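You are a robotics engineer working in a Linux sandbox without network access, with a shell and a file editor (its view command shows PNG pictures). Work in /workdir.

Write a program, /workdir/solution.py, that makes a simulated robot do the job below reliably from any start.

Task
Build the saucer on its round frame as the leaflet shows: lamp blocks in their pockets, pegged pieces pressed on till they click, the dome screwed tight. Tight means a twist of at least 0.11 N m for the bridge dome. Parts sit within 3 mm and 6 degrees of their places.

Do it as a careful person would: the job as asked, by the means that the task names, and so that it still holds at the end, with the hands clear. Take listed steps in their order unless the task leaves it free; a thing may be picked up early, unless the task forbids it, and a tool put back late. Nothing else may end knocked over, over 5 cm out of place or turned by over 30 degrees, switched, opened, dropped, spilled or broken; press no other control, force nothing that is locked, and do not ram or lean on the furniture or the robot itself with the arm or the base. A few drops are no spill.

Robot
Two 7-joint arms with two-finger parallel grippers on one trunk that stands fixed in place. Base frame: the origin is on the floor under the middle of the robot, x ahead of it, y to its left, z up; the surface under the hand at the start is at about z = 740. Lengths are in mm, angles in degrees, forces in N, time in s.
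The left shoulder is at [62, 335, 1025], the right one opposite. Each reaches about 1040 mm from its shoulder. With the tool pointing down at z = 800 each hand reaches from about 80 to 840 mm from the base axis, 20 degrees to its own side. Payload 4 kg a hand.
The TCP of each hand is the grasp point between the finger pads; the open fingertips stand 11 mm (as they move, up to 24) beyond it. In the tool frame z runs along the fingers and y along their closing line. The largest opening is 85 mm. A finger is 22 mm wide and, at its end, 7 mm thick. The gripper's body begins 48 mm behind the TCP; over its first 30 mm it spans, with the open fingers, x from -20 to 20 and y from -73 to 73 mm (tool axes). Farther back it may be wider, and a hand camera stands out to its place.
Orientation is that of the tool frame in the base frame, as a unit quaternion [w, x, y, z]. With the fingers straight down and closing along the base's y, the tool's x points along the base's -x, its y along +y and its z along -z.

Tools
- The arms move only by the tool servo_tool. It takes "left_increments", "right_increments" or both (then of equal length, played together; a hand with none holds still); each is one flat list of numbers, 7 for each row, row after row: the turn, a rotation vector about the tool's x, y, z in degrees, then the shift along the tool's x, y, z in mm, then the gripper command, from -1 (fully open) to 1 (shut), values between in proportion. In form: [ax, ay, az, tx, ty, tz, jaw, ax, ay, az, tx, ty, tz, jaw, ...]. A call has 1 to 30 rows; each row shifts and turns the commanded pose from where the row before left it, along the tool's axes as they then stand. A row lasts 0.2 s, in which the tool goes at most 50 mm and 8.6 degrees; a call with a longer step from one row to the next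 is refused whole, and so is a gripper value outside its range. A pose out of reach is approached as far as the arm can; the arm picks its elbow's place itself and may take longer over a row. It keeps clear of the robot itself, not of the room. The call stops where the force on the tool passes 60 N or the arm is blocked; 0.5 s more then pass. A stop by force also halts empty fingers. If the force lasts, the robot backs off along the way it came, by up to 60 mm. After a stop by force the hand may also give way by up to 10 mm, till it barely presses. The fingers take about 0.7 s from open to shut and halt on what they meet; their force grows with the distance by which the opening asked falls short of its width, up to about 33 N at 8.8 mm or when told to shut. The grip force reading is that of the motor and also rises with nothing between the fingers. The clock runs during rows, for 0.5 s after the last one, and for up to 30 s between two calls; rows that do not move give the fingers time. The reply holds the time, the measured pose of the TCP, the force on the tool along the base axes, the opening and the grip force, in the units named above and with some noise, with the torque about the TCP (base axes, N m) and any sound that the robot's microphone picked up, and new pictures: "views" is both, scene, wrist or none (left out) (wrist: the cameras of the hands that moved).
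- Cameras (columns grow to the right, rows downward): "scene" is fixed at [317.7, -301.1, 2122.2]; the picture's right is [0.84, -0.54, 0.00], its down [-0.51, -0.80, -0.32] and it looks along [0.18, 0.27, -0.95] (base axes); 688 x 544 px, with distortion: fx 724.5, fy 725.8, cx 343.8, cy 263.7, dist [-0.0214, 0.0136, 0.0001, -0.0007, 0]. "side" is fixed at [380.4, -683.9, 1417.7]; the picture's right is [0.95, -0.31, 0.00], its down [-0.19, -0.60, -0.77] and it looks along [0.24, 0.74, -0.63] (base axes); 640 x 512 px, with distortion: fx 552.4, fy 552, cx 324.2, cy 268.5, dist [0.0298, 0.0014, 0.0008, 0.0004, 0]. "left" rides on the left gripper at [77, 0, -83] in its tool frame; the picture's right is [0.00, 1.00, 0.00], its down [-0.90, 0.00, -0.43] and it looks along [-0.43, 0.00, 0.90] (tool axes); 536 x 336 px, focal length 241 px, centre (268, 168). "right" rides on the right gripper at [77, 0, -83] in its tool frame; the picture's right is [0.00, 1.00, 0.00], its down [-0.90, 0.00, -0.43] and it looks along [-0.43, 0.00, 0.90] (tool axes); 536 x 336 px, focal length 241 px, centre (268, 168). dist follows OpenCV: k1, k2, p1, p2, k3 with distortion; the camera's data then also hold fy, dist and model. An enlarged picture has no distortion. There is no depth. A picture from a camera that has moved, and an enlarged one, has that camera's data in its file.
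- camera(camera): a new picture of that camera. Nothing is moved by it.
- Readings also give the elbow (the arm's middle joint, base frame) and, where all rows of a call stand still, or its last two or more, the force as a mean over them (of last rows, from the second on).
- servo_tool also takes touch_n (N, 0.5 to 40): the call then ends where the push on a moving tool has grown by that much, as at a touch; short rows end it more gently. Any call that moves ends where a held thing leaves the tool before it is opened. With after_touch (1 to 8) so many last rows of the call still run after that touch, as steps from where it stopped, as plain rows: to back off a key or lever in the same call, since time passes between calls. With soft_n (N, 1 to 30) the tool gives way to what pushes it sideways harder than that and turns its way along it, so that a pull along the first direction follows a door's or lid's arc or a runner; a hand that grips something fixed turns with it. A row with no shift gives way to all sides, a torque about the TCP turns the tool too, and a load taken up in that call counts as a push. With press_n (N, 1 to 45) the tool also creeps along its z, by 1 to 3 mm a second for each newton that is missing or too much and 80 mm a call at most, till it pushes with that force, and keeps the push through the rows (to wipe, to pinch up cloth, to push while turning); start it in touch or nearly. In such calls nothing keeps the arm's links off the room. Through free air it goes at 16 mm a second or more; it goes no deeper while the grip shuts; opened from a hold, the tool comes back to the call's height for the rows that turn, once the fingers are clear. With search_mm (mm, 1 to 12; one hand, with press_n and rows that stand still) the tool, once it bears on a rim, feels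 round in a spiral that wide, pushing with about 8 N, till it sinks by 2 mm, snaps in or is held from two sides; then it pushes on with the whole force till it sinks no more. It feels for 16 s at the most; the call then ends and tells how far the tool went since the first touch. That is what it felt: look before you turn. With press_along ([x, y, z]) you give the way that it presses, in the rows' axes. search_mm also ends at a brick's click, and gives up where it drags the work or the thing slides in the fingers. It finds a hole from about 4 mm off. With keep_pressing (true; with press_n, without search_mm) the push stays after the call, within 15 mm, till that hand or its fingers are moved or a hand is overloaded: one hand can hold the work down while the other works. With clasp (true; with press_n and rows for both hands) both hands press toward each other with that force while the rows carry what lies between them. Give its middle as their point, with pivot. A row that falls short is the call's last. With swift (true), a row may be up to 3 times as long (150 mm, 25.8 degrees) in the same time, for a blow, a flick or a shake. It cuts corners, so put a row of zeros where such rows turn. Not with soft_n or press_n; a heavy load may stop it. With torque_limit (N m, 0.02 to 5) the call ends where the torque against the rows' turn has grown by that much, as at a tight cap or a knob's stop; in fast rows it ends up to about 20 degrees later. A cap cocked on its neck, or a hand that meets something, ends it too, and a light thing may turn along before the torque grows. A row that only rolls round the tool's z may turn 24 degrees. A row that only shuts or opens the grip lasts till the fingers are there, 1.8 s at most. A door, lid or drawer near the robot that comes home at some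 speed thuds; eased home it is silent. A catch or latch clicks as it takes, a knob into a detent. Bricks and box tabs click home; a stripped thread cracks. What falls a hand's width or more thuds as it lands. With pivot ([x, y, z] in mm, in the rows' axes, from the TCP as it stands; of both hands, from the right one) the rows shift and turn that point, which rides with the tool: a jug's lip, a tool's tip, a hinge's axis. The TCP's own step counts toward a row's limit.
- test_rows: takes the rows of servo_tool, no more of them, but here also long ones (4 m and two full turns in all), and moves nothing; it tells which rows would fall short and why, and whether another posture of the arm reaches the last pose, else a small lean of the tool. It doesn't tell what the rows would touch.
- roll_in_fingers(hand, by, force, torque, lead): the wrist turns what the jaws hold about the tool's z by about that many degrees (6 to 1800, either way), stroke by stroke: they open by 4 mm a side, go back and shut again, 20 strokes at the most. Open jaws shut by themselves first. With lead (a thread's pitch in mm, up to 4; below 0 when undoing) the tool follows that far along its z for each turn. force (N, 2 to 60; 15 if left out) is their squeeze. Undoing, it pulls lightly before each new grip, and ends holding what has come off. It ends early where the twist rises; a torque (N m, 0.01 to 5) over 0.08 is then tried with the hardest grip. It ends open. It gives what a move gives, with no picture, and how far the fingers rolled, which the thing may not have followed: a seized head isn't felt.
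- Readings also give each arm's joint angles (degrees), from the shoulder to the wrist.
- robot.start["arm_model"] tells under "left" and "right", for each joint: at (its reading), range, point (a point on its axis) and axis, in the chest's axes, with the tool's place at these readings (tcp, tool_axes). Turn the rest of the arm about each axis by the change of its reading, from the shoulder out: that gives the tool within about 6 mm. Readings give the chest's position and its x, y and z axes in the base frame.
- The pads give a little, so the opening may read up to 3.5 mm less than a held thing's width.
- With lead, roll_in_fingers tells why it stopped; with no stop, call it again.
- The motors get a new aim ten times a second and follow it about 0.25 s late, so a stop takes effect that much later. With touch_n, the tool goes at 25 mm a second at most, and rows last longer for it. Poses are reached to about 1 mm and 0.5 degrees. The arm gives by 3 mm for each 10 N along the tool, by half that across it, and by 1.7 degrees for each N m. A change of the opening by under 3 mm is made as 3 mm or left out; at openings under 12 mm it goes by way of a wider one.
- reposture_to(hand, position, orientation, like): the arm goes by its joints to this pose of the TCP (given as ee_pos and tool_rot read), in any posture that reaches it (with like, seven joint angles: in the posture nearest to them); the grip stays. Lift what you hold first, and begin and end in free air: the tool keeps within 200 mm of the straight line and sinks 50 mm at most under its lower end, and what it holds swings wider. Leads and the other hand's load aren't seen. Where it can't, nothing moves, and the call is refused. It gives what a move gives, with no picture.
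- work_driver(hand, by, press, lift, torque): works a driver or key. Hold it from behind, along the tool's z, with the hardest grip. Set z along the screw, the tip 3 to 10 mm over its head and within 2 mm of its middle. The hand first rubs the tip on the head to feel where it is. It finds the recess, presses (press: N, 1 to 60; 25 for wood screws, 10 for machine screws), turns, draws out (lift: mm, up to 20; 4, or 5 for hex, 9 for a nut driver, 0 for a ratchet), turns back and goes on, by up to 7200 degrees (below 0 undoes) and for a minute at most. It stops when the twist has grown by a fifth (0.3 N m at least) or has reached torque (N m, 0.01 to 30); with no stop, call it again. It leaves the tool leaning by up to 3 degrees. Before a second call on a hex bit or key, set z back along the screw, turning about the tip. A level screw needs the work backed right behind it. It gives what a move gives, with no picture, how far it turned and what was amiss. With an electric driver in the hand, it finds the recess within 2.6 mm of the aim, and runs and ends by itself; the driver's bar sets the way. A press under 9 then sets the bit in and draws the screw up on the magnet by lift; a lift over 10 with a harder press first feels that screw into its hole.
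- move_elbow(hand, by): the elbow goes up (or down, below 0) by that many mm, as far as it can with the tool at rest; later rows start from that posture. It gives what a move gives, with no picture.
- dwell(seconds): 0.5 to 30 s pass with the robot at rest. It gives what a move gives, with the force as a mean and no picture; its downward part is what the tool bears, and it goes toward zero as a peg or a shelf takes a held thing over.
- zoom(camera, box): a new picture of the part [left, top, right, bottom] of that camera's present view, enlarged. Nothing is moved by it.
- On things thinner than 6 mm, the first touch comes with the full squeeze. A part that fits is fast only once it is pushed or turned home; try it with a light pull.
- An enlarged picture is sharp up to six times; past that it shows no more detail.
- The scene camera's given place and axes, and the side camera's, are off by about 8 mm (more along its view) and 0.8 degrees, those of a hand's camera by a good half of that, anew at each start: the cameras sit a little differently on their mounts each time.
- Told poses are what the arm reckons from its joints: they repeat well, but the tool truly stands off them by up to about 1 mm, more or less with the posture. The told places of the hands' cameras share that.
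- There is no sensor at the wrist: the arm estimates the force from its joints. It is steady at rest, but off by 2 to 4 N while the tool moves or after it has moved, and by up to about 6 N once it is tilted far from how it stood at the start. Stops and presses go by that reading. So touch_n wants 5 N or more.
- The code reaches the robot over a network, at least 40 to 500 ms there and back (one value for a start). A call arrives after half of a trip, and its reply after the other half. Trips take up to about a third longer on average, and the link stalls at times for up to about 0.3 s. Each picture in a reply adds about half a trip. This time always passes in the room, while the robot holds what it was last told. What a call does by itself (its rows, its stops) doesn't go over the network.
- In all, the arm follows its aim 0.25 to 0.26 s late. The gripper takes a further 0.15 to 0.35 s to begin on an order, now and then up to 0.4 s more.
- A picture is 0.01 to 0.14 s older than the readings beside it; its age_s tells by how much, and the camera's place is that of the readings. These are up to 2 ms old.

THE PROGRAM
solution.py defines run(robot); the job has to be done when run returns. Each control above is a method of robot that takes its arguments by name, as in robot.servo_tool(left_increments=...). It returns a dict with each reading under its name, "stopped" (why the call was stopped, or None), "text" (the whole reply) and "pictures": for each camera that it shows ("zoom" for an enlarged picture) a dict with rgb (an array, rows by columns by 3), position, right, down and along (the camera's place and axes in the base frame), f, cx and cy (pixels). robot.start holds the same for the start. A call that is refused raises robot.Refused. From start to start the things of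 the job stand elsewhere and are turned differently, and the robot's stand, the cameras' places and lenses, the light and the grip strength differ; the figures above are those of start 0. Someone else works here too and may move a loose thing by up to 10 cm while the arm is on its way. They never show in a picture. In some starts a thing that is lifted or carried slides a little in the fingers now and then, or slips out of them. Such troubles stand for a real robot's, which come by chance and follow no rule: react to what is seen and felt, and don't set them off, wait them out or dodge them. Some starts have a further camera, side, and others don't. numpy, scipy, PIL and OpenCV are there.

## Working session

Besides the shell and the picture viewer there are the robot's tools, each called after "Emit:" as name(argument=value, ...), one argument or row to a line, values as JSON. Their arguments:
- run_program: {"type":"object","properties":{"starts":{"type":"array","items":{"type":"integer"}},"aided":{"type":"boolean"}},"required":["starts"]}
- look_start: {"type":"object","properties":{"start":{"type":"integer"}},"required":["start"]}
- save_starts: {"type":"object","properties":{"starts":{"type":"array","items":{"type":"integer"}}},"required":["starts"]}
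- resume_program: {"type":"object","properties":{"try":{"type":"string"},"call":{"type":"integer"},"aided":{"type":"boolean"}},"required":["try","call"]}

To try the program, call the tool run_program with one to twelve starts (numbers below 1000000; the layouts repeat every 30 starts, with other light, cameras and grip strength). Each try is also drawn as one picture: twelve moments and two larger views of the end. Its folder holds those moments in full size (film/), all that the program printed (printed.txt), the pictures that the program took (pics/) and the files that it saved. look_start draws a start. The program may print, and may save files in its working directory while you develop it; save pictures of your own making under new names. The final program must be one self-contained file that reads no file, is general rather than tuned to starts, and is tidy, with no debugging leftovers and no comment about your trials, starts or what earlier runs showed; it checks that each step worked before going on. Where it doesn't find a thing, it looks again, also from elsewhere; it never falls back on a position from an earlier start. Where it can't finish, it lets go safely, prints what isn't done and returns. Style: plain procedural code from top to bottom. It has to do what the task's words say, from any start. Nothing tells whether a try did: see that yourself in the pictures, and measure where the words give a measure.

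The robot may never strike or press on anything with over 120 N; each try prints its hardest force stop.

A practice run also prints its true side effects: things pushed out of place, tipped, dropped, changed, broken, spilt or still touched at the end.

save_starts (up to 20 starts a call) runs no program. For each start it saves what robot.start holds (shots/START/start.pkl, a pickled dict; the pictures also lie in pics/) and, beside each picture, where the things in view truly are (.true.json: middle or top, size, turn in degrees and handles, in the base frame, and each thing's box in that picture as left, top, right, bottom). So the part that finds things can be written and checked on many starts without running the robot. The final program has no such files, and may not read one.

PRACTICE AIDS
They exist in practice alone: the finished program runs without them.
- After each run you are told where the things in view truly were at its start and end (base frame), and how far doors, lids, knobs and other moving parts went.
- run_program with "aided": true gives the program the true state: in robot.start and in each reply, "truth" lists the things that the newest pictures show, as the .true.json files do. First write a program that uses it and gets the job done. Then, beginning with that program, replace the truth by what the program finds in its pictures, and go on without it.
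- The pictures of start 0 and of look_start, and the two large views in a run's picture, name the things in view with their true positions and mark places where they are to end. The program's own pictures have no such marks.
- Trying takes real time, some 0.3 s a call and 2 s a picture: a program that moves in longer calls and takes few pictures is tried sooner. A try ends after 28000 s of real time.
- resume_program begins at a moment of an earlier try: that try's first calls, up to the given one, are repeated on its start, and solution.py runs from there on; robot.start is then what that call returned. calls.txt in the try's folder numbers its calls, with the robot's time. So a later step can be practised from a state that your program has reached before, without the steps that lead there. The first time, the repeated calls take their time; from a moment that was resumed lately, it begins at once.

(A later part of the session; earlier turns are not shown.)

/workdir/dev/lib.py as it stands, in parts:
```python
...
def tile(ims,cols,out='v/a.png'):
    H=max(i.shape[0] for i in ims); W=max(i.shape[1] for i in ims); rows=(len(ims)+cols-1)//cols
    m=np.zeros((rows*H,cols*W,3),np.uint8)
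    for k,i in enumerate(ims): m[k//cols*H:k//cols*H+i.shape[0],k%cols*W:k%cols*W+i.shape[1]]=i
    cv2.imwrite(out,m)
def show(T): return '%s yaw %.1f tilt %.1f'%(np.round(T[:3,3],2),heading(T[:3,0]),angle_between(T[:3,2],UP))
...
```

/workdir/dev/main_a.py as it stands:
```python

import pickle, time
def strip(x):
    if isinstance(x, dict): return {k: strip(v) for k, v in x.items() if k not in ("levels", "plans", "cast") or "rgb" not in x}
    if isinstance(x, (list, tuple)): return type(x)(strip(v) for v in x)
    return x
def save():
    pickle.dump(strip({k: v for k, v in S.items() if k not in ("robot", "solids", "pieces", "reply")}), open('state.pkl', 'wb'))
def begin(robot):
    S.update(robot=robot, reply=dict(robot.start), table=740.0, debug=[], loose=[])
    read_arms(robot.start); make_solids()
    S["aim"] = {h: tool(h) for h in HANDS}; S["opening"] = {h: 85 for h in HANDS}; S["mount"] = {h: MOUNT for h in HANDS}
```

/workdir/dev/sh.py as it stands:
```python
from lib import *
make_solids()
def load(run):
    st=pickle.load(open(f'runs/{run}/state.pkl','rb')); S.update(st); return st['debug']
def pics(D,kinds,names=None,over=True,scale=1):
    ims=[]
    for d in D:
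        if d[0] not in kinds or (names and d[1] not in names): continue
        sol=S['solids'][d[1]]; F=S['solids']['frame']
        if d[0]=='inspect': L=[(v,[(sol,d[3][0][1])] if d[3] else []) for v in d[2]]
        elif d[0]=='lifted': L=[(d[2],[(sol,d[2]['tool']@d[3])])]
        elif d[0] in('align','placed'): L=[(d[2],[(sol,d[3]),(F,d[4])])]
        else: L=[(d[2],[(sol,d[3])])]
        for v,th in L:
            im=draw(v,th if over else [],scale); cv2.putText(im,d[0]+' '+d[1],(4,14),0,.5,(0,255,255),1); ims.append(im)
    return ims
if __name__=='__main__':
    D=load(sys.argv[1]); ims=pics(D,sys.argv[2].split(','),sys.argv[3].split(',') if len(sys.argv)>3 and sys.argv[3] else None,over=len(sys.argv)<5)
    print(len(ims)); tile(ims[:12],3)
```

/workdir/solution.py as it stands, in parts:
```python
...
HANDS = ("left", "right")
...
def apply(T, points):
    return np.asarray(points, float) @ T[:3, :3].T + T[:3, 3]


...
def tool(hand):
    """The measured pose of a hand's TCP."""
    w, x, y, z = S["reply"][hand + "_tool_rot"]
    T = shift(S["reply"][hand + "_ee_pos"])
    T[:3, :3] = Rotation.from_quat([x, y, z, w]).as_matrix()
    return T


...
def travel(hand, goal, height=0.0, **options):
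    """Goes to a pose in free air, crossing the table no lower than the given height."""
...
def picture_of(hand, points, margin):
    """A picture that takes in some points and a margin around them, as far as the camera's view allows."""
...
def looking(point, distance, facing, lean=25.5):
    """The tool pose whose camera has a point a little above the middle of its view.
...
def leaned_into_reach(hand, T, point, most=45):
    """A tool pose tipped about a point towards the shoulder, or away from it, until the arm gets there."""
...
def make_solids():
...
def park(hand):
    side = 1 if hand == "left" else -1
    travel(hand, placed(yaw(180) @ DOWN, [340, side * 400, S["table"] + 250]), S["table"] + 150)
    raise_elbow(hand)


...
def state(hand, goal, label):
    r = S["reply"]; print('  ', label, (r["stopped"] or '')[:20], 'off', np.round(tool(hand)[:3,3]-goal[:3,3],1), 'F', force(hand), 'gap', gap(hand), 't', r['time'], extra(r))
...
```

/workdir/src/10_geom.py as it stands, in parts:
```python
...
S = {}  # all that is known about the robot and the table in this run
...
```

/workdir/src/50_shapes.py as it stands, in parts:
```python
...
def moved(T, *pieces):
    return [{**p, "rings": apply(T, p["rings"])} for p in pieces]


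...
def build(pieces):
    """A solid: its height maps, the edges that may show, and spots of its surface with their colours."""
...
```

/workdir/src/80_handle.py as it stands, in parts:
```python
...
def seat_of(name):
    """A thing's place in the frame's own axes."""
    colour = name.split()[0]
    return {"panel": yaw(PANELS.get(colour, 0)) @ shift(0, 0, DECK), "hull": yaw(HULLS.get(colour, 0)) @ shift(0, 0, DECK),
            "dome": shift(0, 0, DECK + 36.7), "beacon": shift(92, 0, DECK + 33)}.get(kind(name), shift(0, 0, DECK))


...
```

View /workdir/runs/013_start11/film.png

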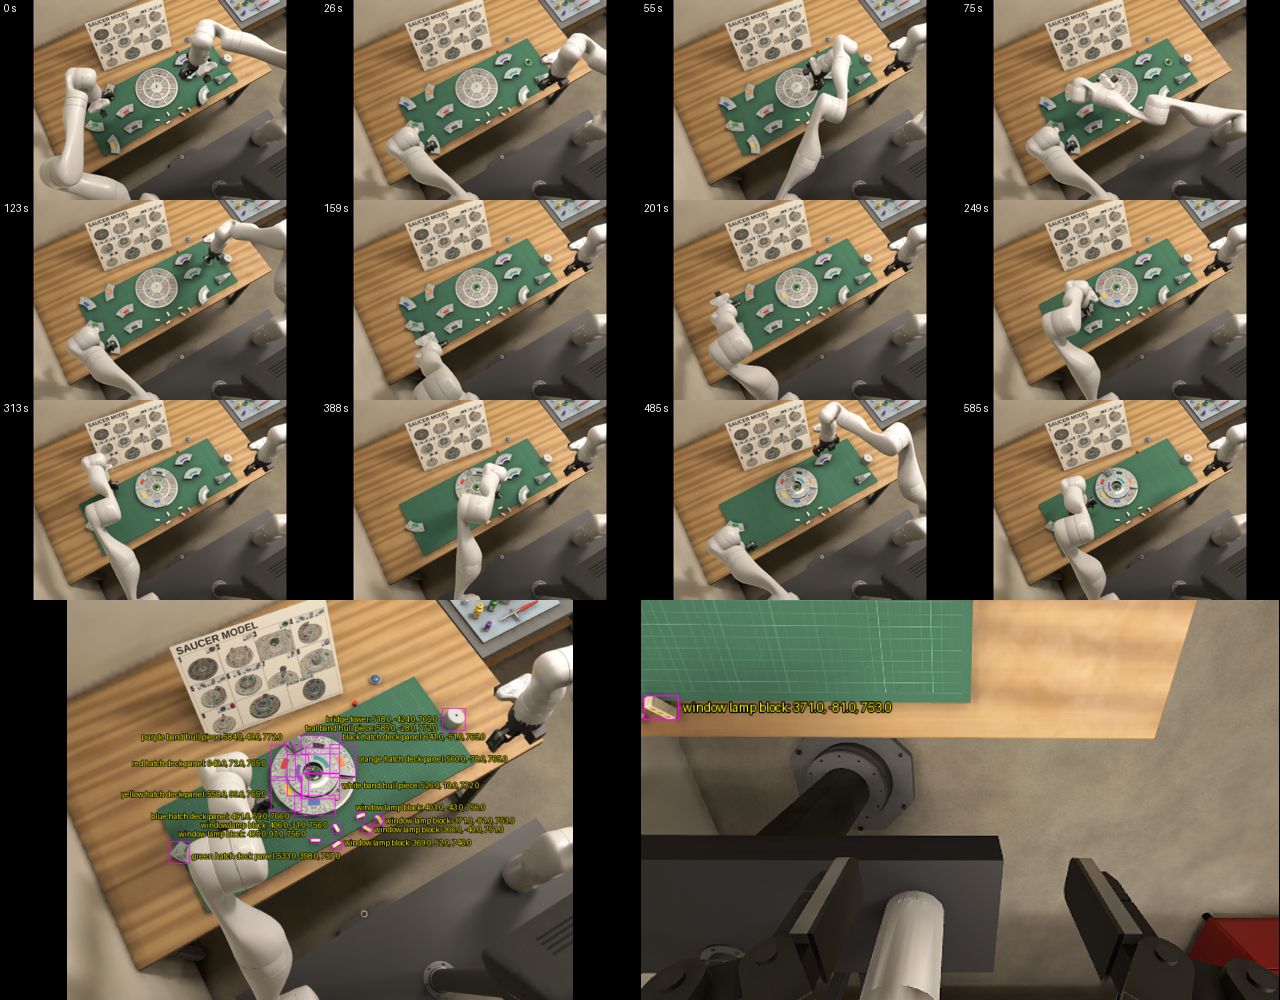

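```bash
cd /workdir/dev && python3 sh.py 013_start5 inspect,pregrasp,lifted,align,placed wedge,beacon noover
```

```text
15
```

View /workdir/v/a.png

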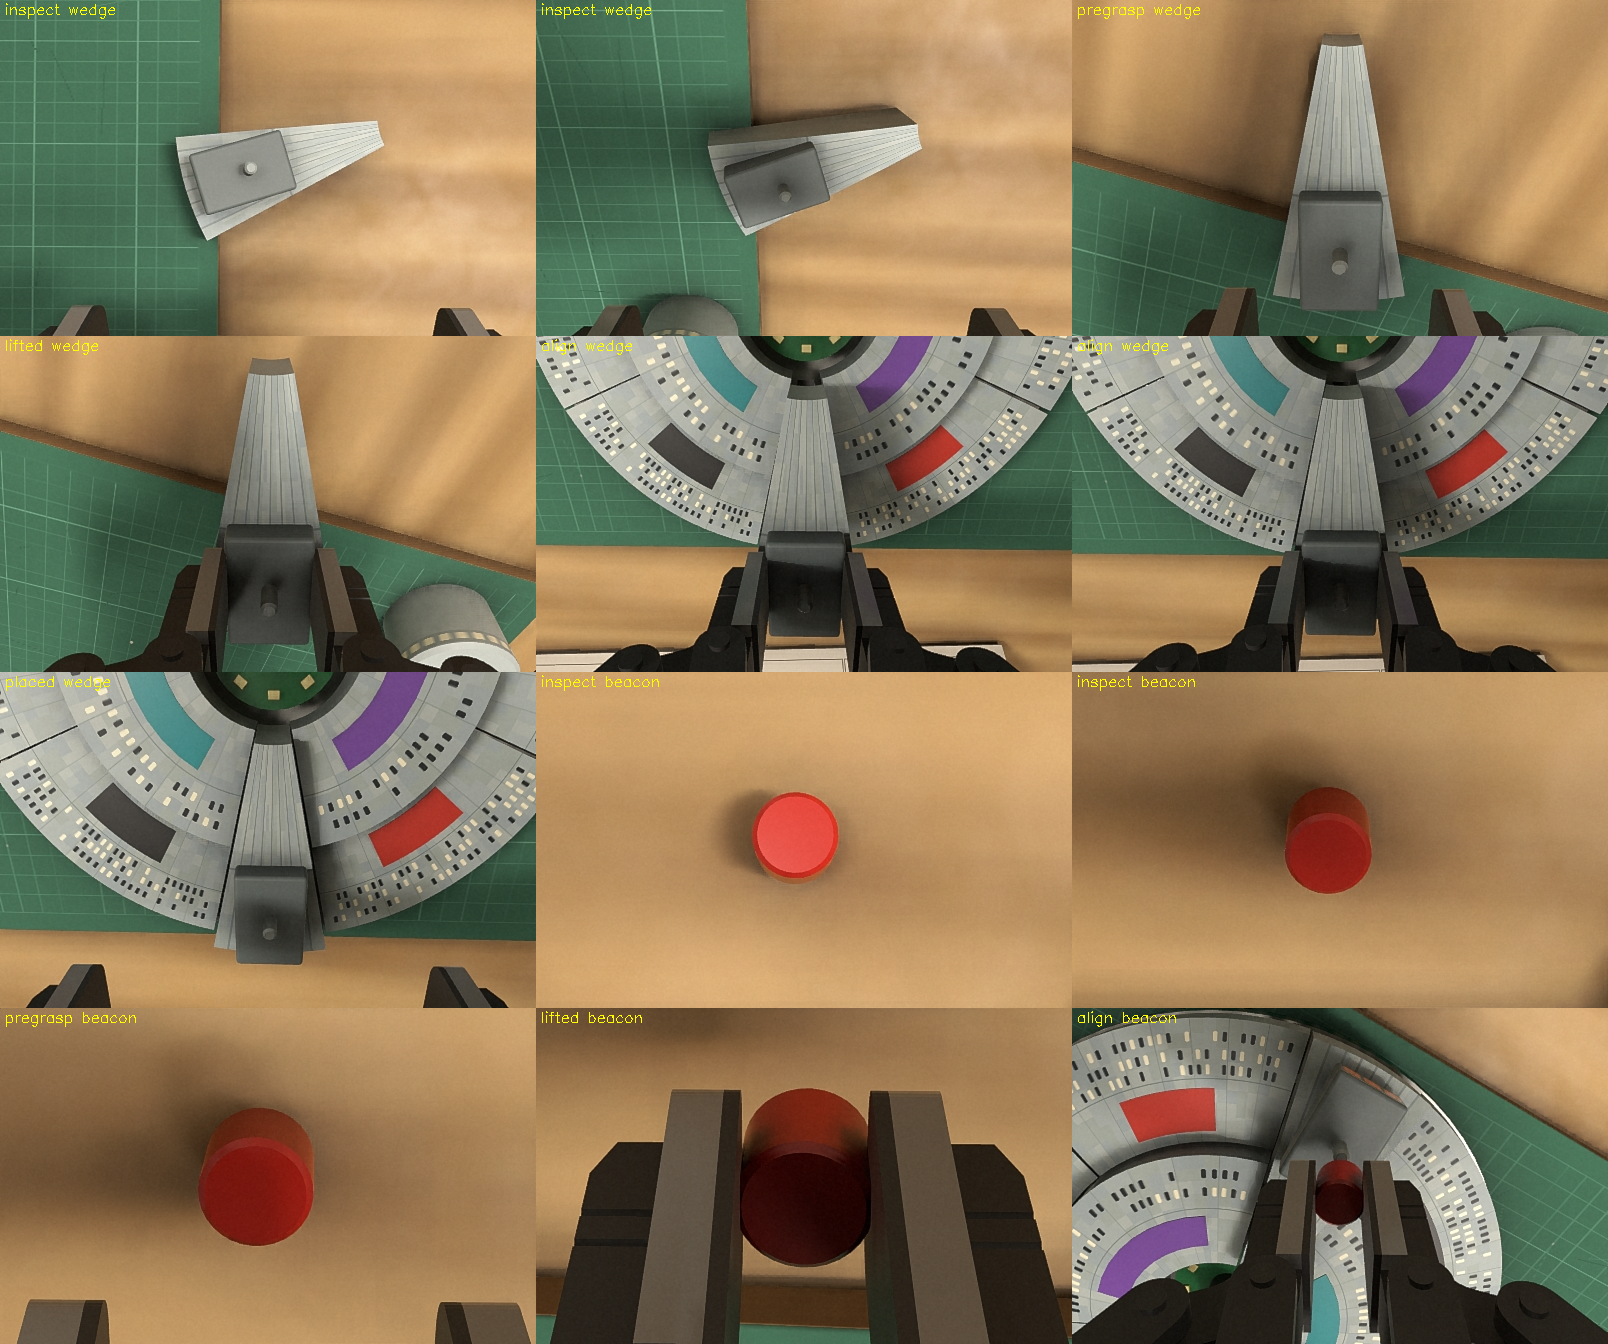

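```bash
cd /workdir/dev && cat > t7.py <<'E'
from sh import *
D=load('013_start5')
S['pieces']['frame']+=moved(seat_of('wedge'),*S['pieces']['wedge']); S['solids']['frame']=build(S['pieces']['frame'])
ims=pics(D,['align','placed'],['beacon'],scale=1.5)+pics(D,['placed'],['wedge'],scale=1.5)+pics(D,['inspect'],['beacon'],scale=1.5)[1:]
tile(ims[:6],2)
E
python3 t7.py
```

```text
(no output)
```

View /workdir/v/a.png

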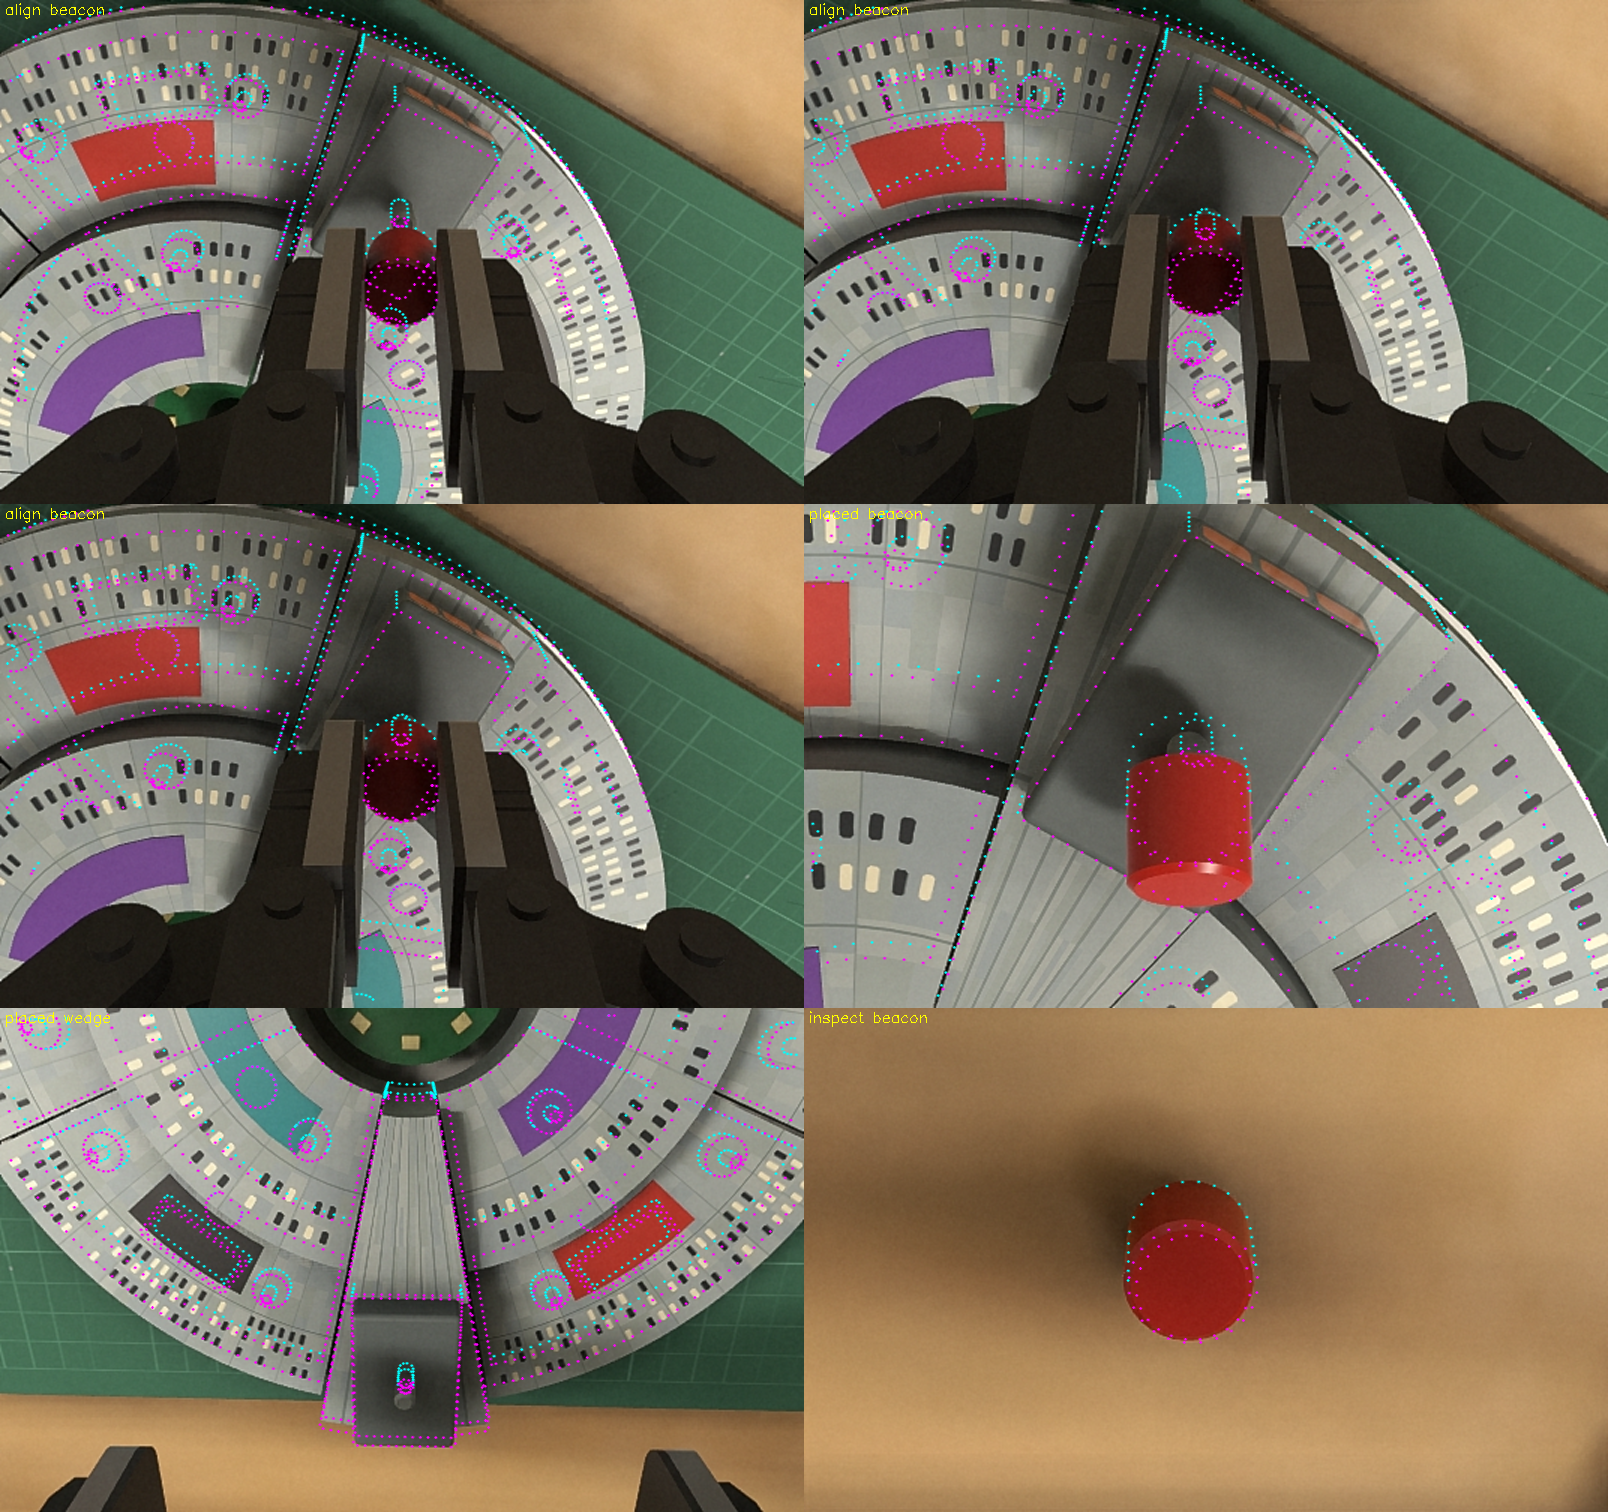

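```bash
cd /workdir/dev && tail -5 ../runs/013_start11/calls.txt | cut -c1-200 && cat > t8.py <<'E'
from sh import *
D=load('013_start11')
V=[d for d in D if d[0]=='survey'][0][1]
print(show(S['frame']),S['mat'],S['leaflet'][[0,-1]])
for d in D:
    if d[0]=='found' and d[1] in('beacon','lamp'): print(d[1],[(round(s,2),np.round(p[:3,3]).tolist()) for s,p in d[2]])
tile([v['rgb'][:,:,::-1] for v in V],3)
E
python3 t8.py
```

```text
294 579.3 s servo_tool
295 582.1 s servo_tool
296 582.1 s zoom
297 584.6 s servo_tool
298 584.7 s zoom
[569.05   9.5  749.51] yaw 0.2 tilt 0.1 {'pose': array([[  1.  ,  -0.  ,   0.  , 536.6 ],
       [  0.  ,   1.  ,   0.  ,  10.  ],
       [  0.  ,   0.  ,   1.  , 749.16],
       [  0.  ,   0.  ,   0.  ,   1.  ]]), 'half': array([159.63, 419.55])} [[ 756.61 -200.38  739.16]
 [ 936.1   195.21 1007.42]]
beacon [(np.float64(0.56), [528.0, 231.0, 749.0]), (np.float64(0.56), [529.0, 210.0, 749.0]), (np.float64(0.56), [529.0, 210.0, 749.0]), (np.float64(0.48), [529.0, 221.0, 749.0])]
lamp [(np.float64(0.8), [403.0, 96.0, 748.0]), (np.float64(0.79), [403.0, 96.0, 748.0]), (np.float64(0.77), [369.0, 51.0, 740.0]), (np.float64(0.77), [404.0, 30.0, 750.0]), (np.float64(0.67), [402.0, -44.0, 750.0]), (np.float64(0.61), [365.0, -37.0, 750.0])]
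lamp [(np.float64(0.83), [404.0, 30.0, 762.0]), (np.float64(0.77), [369.0, 51.0, 740.0]), (np.float64(0.77), [404.0, 30.0, 750.0]), (np.float64(0.67), [402.0, -44.0, 750.0]), (np.float64(0.66), [403.0, -44.0, 750.0]), (np.float64(0.61), [365.0, -37.0, 750.0])]
lamp [(np.float64(0.77), [369.0, 51.0, 740.0]), (np.float64(0.77), [368.0, 51.0, 740.0]), (np.float64(0.67), [402.0, -44.0, 750.0]), (np.float64(0.66), [403.0, -44.0, 750.0]), (np.float64(0.61), [365.0, -37.0, 750.0]), (np.float64(0.61), [365.0, -37.0, 753.0])]
lamp [(np.float64(0.67), [402.0, -44.0, 750.0]), (np.float64(0.66), [403.0, -44.0, 750.0]), (np.float64(0.64), [370.0, -45.0, 752.0]), (np.float64(0.61), [365.0, -37.0, 750.0]), (np.float64(0.61), [365.0, -37.0, 753.0]), (np.float64(0.46), [373.0, -86.0, 746.0])]
lamp [(np.float64(0.64), [370.0, -45.0, 752.0]), (np.float64(0.61), [365.0, -37.0, 750.0]), (np.float64(0.61), [365.0, -37.0, 753.0]), (np.float64(0.6), [365.0, -37.0, 753.0]), (np.float64(0.59), [364.0, -39.0, 750.0]), (np.float64(0.46), [373.0, -86.0, 746.0])]
lamp [(np.float64(0.63), [806.0, 167.0, 749.0]), (np.float64(0.59), [802.0, 143.0, 754.0]), (np.float64(0.58), [808.0, 184.0, 752.0]), (np.float64(0.52), [368.0, -77.0, 753.0]), (np.float64(0.5), [371.0, -82.0, 754.0]), (np.float64(0.46), [373.0, -86.0, 746.0])]
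```

View /workdir/v/a.png

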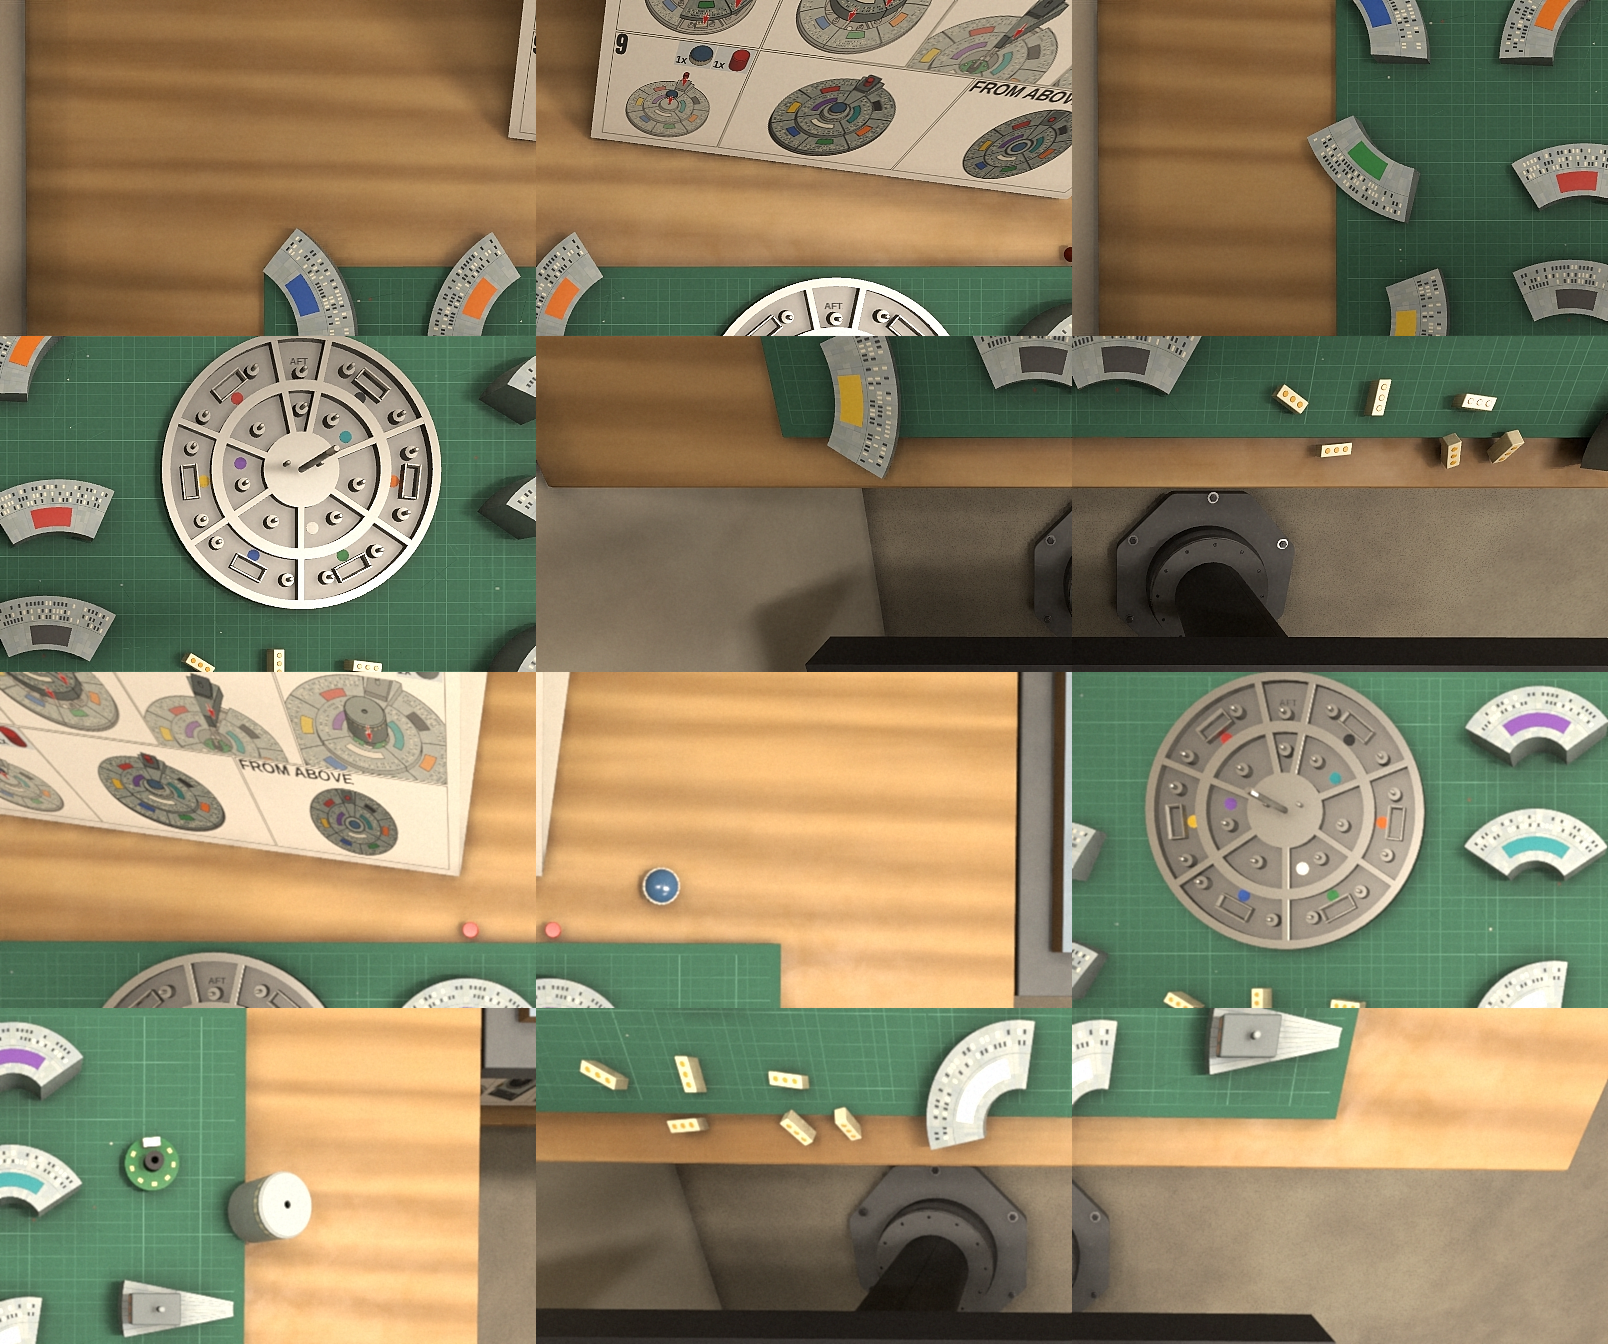

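```bash
cd /workdir && cat > dev/main_c.py <<'E'
def run(robot):
    st = pickle.load(open('/workdir/runs/013_start11/state.pkl', 'rb'))
    S.update(st); S.update(robot=robot, reply=dict(robot.start), debug=[]); make_solids()
    S["aim"] = {h: tool(h) for h in HANDS}
    park('left'); S['busy'] = 'right'
    hand = 'right'
    F = S['frame']
    targets = [('wedge', apply(F, [80, 0, 30]), 55, [(180, 25.5), (180, -15), (90, -15), (270, -15), (120, 45), (240, 45), (180, 55)]),
               ('post', apply(F, [0, 0, 45]), 14, [(180, -25), (270, -25)]),
               ('dome', np.array([747.5, -304.7, 748]), 24, [(180, 25.5), (180, -25), (270, -25), (90, -25)]),
               ('beacon', np.array([712, -205, 746]), 24, [(180, 25.5), (180, -25), (270, -25), (90, -25)]),
               ('tower', np.array([518, -423, 765]), 38, [(180, 25.5), (180, -25), (270, -25), (90, -25), (0, -25)]),
               ('lamps', np.array([372, -60, 750]), 42, [(180, 25.5), (180, -5), (270, -5), (90, -5), (0, -5)]),
               ('lamp', np.array([403, -43, 756]), 18, [(180, 25.5), (180, -25), (270, -25), (0, -25)])]
    try:
        for name, p, m, L in targets:
            for facing, lean in L:
                T = leaned_into_reach(hand, looking(p, 185, facing, lean), p)
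                print(name, facing, lean, T[:3, 3], travel(hand, T, S['table'] + 130, rest=3, opening=85))
                S['debug'].append((name, picture_of(hand, [p], m)))
    finally: save()
E
cat src/*.py dev/main_a.py dev/main_c.py > solution.py
```

```text
(no output)
```

Emit:
resume_program(
  try="013_start11",
  call=297,
)

```text
start 11: the program ran to its end; ended at 736 s after 66 calls; force stops 0; side effects: none; picture: runs/014_start11/film.png
truly, at the start (base frame, mm): window lamp block middle [369.0, 52.0, 746.0], turned 95.0 degrees; window lamp block middle [405.0, 97.0, 756.0], turned -121.0 degrees; window lamp block middle [406.0, 31.0, 756.0], turned 0.0 degrees; window lamp block middle [403.0, -43.0, 756.0], turned 83.0 degrees; window lamp block middle [368.0, -40.0, 752.0], turned -147.0 degrees; window lamp block middle [371.0, -82.0, 753.0], turned -166.0 degrees; bridge tower middle [518.0, -423.0, 765.0], turned 93.0 degrees; red hatch deck panel middle [538.0, 224.0, 757.0], turned -126.0 degrees; yellow hatch deck panel middle [405.0, 360.0, 757.0], turned 77.0 degrees; blue hatch deck panel middle [671.0, 380.0, 757.0], turned 55.0 degrees; green hatch deck panel middle [535.0, 397.0, 757.0], turned -159.0 degrees; orange hatch deck panel middle [674.0, 246.0, 757.0], turned 66.0 degrees; black hatch deck panel middle [440.0, 220.0, 757.0], turned -53.0 degrees; purple band hull piece middle [637.0, -205.0, 764.0], turned -155.0 degrees; white band hull piece middle [401.0, -189.0, 764.0], turned 137.0 degrees; teal band hull piece middle [537.0, -205.0, 764.0], turned -22.0 degrees
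truly, at the end (base frame, mm): window lamp block middle [369.0, 52.0, 746.0], turned 95.0 degrees; window lamp block middle [405.0, 97.0, 756.0], turned -121.0 degrees; window lamp block middle [406.0, 31.0, 756.0], turned 0.0 degrees; window lamp block middle [403.0, -43.0, 756.0], turned 83.0 degrees; window lamp block middle [366.0, -40.0, 751.0], turned -145.0 degrees; window lamp block middle [371.0, -81.0, 753.0], turned -167.0 degrees; bridge tower middle [518.0, -424.0, 765.0], turned 93.0 degrees; red hatch deck panel middle [640.0, 72.0, 765.0], turned -90.0 degrees; yellow hatch deck panel middle [558.0, 99.0, 765.0], turned -90.0 degrees; blue hatch deck panel middle [491.0, 59.0, 766.0], turned -90.0 degrees; green hatch deck panel middle [533.0, 398.0, 757.0], turned -159.0 degrees; orange hatch deck panel middle [560.0, -78.0, 765.0], turned -90.0 degrees; black hatch deck panel middle [641.0, -51.0, 765.0], turned -90.0 degrees; purple band hull piece middle [584.0, 49.0, 772.0], turned -90.0 degrees; white band hull piece middle [526.0, 10.0, 772.0], turned -90.0 degrees; teal band hull piece middle [585.0, -28.0, 772.0], turned -90.0 degrees
wedge 180 25.5 [593.26853872   9.79121013 855.04557184] True
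wedge 180 -15 [643.0039949    2.39600678 872.92137259] True
wedge 90 -15 [649.07705039   3.11818963 873.17261155] True
wedge 270 -15 [640.65136082  11.42465533 873.0171085 ] True
wedge 120 45 [603.4744055   72.19494328 832.8958546 ] True
wedge 240 45 [610.15239044 -57.62827857 832.07895593] True
wedge 180 55 [563.26757071   9.79121013 817.76066628] True
post 180 -25 [579.78546827   1.58184626 887.55112637] True
post 270 -25 [565.21338725  29.51957969 886.25148361] True
dome 180 25.5 [ 691.69148833 -304.7         823.61828206] True
dome 180 -25 [ 736.19629037 -306.17664224  841.28858577] True
dome 270 -25 [ 747.5        -281.84965339  839.16236185] True
dome 90 -25 [ 747.5        -327.55034661  839.16236185] True
beacon 180 25.5 [ 656.19148833 -205.          821.61828206] True
beacon 180 -25 [ 706.11425769 -210.55845584  839.63320012] True
beacon 270 -25 [ 712.         -182.14965339  837.16236185] True
beacon 90 -25 [ 712.         -227.85034661  837.16236185] True
tower 180 25.5 [ 462.19148833 -423.          840.61828206] True
tower 180 -25 [ 540.85034661 -423.          856.16236185] True
tower 270 -25 [ 518.         -400.14965339  856.16236185] True
tower 90 -25 [ 518.         -445.85034661  856.16236185] True
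tower 0 -25 [ 495.14965339 -423.          856.16236185] True
lamps 180 25.5 [316.19148833 -60.         825.61828206] True
lamps 180 -5 [362.29293803 -60.         843.47987754] True
lamps 270 -5 [372.         -69.70706197 843.47987754] True
lamps 90 -5 [372.         -50.29293803 843.47987754] True
lamps 0 -5 [381.70706197 -60.         843.47987754] True
lamp 180 25.5 [347.19148833 -43.         831.61828206] True
lamp 180 -25 [425.85034661 -43.         847.16236185] True
lamp 270 -25 [403.         -20.14965339 847.16236185] True
lamp 0 -25 [380.14965339 -43.         847.16236185] True
```

```bash
cd /workdir/dev && cat > t9.py <<'E'
from sh import *
D=load('014_start11')
ims=[]
for n,v in D:
    im=v['rgb'][:,:,::-1].copy(); cv2.putText(im,n+str(len(ims)),(4,14),0,.5,(0,255,255),1); ims.append(im)
tile(ims[:12],3); tile(ims[12:24],3,'v/b.png'); tile(ims[24:],3,'v/c.png')
E
python3 t9.py
```

```text
(no output)
```

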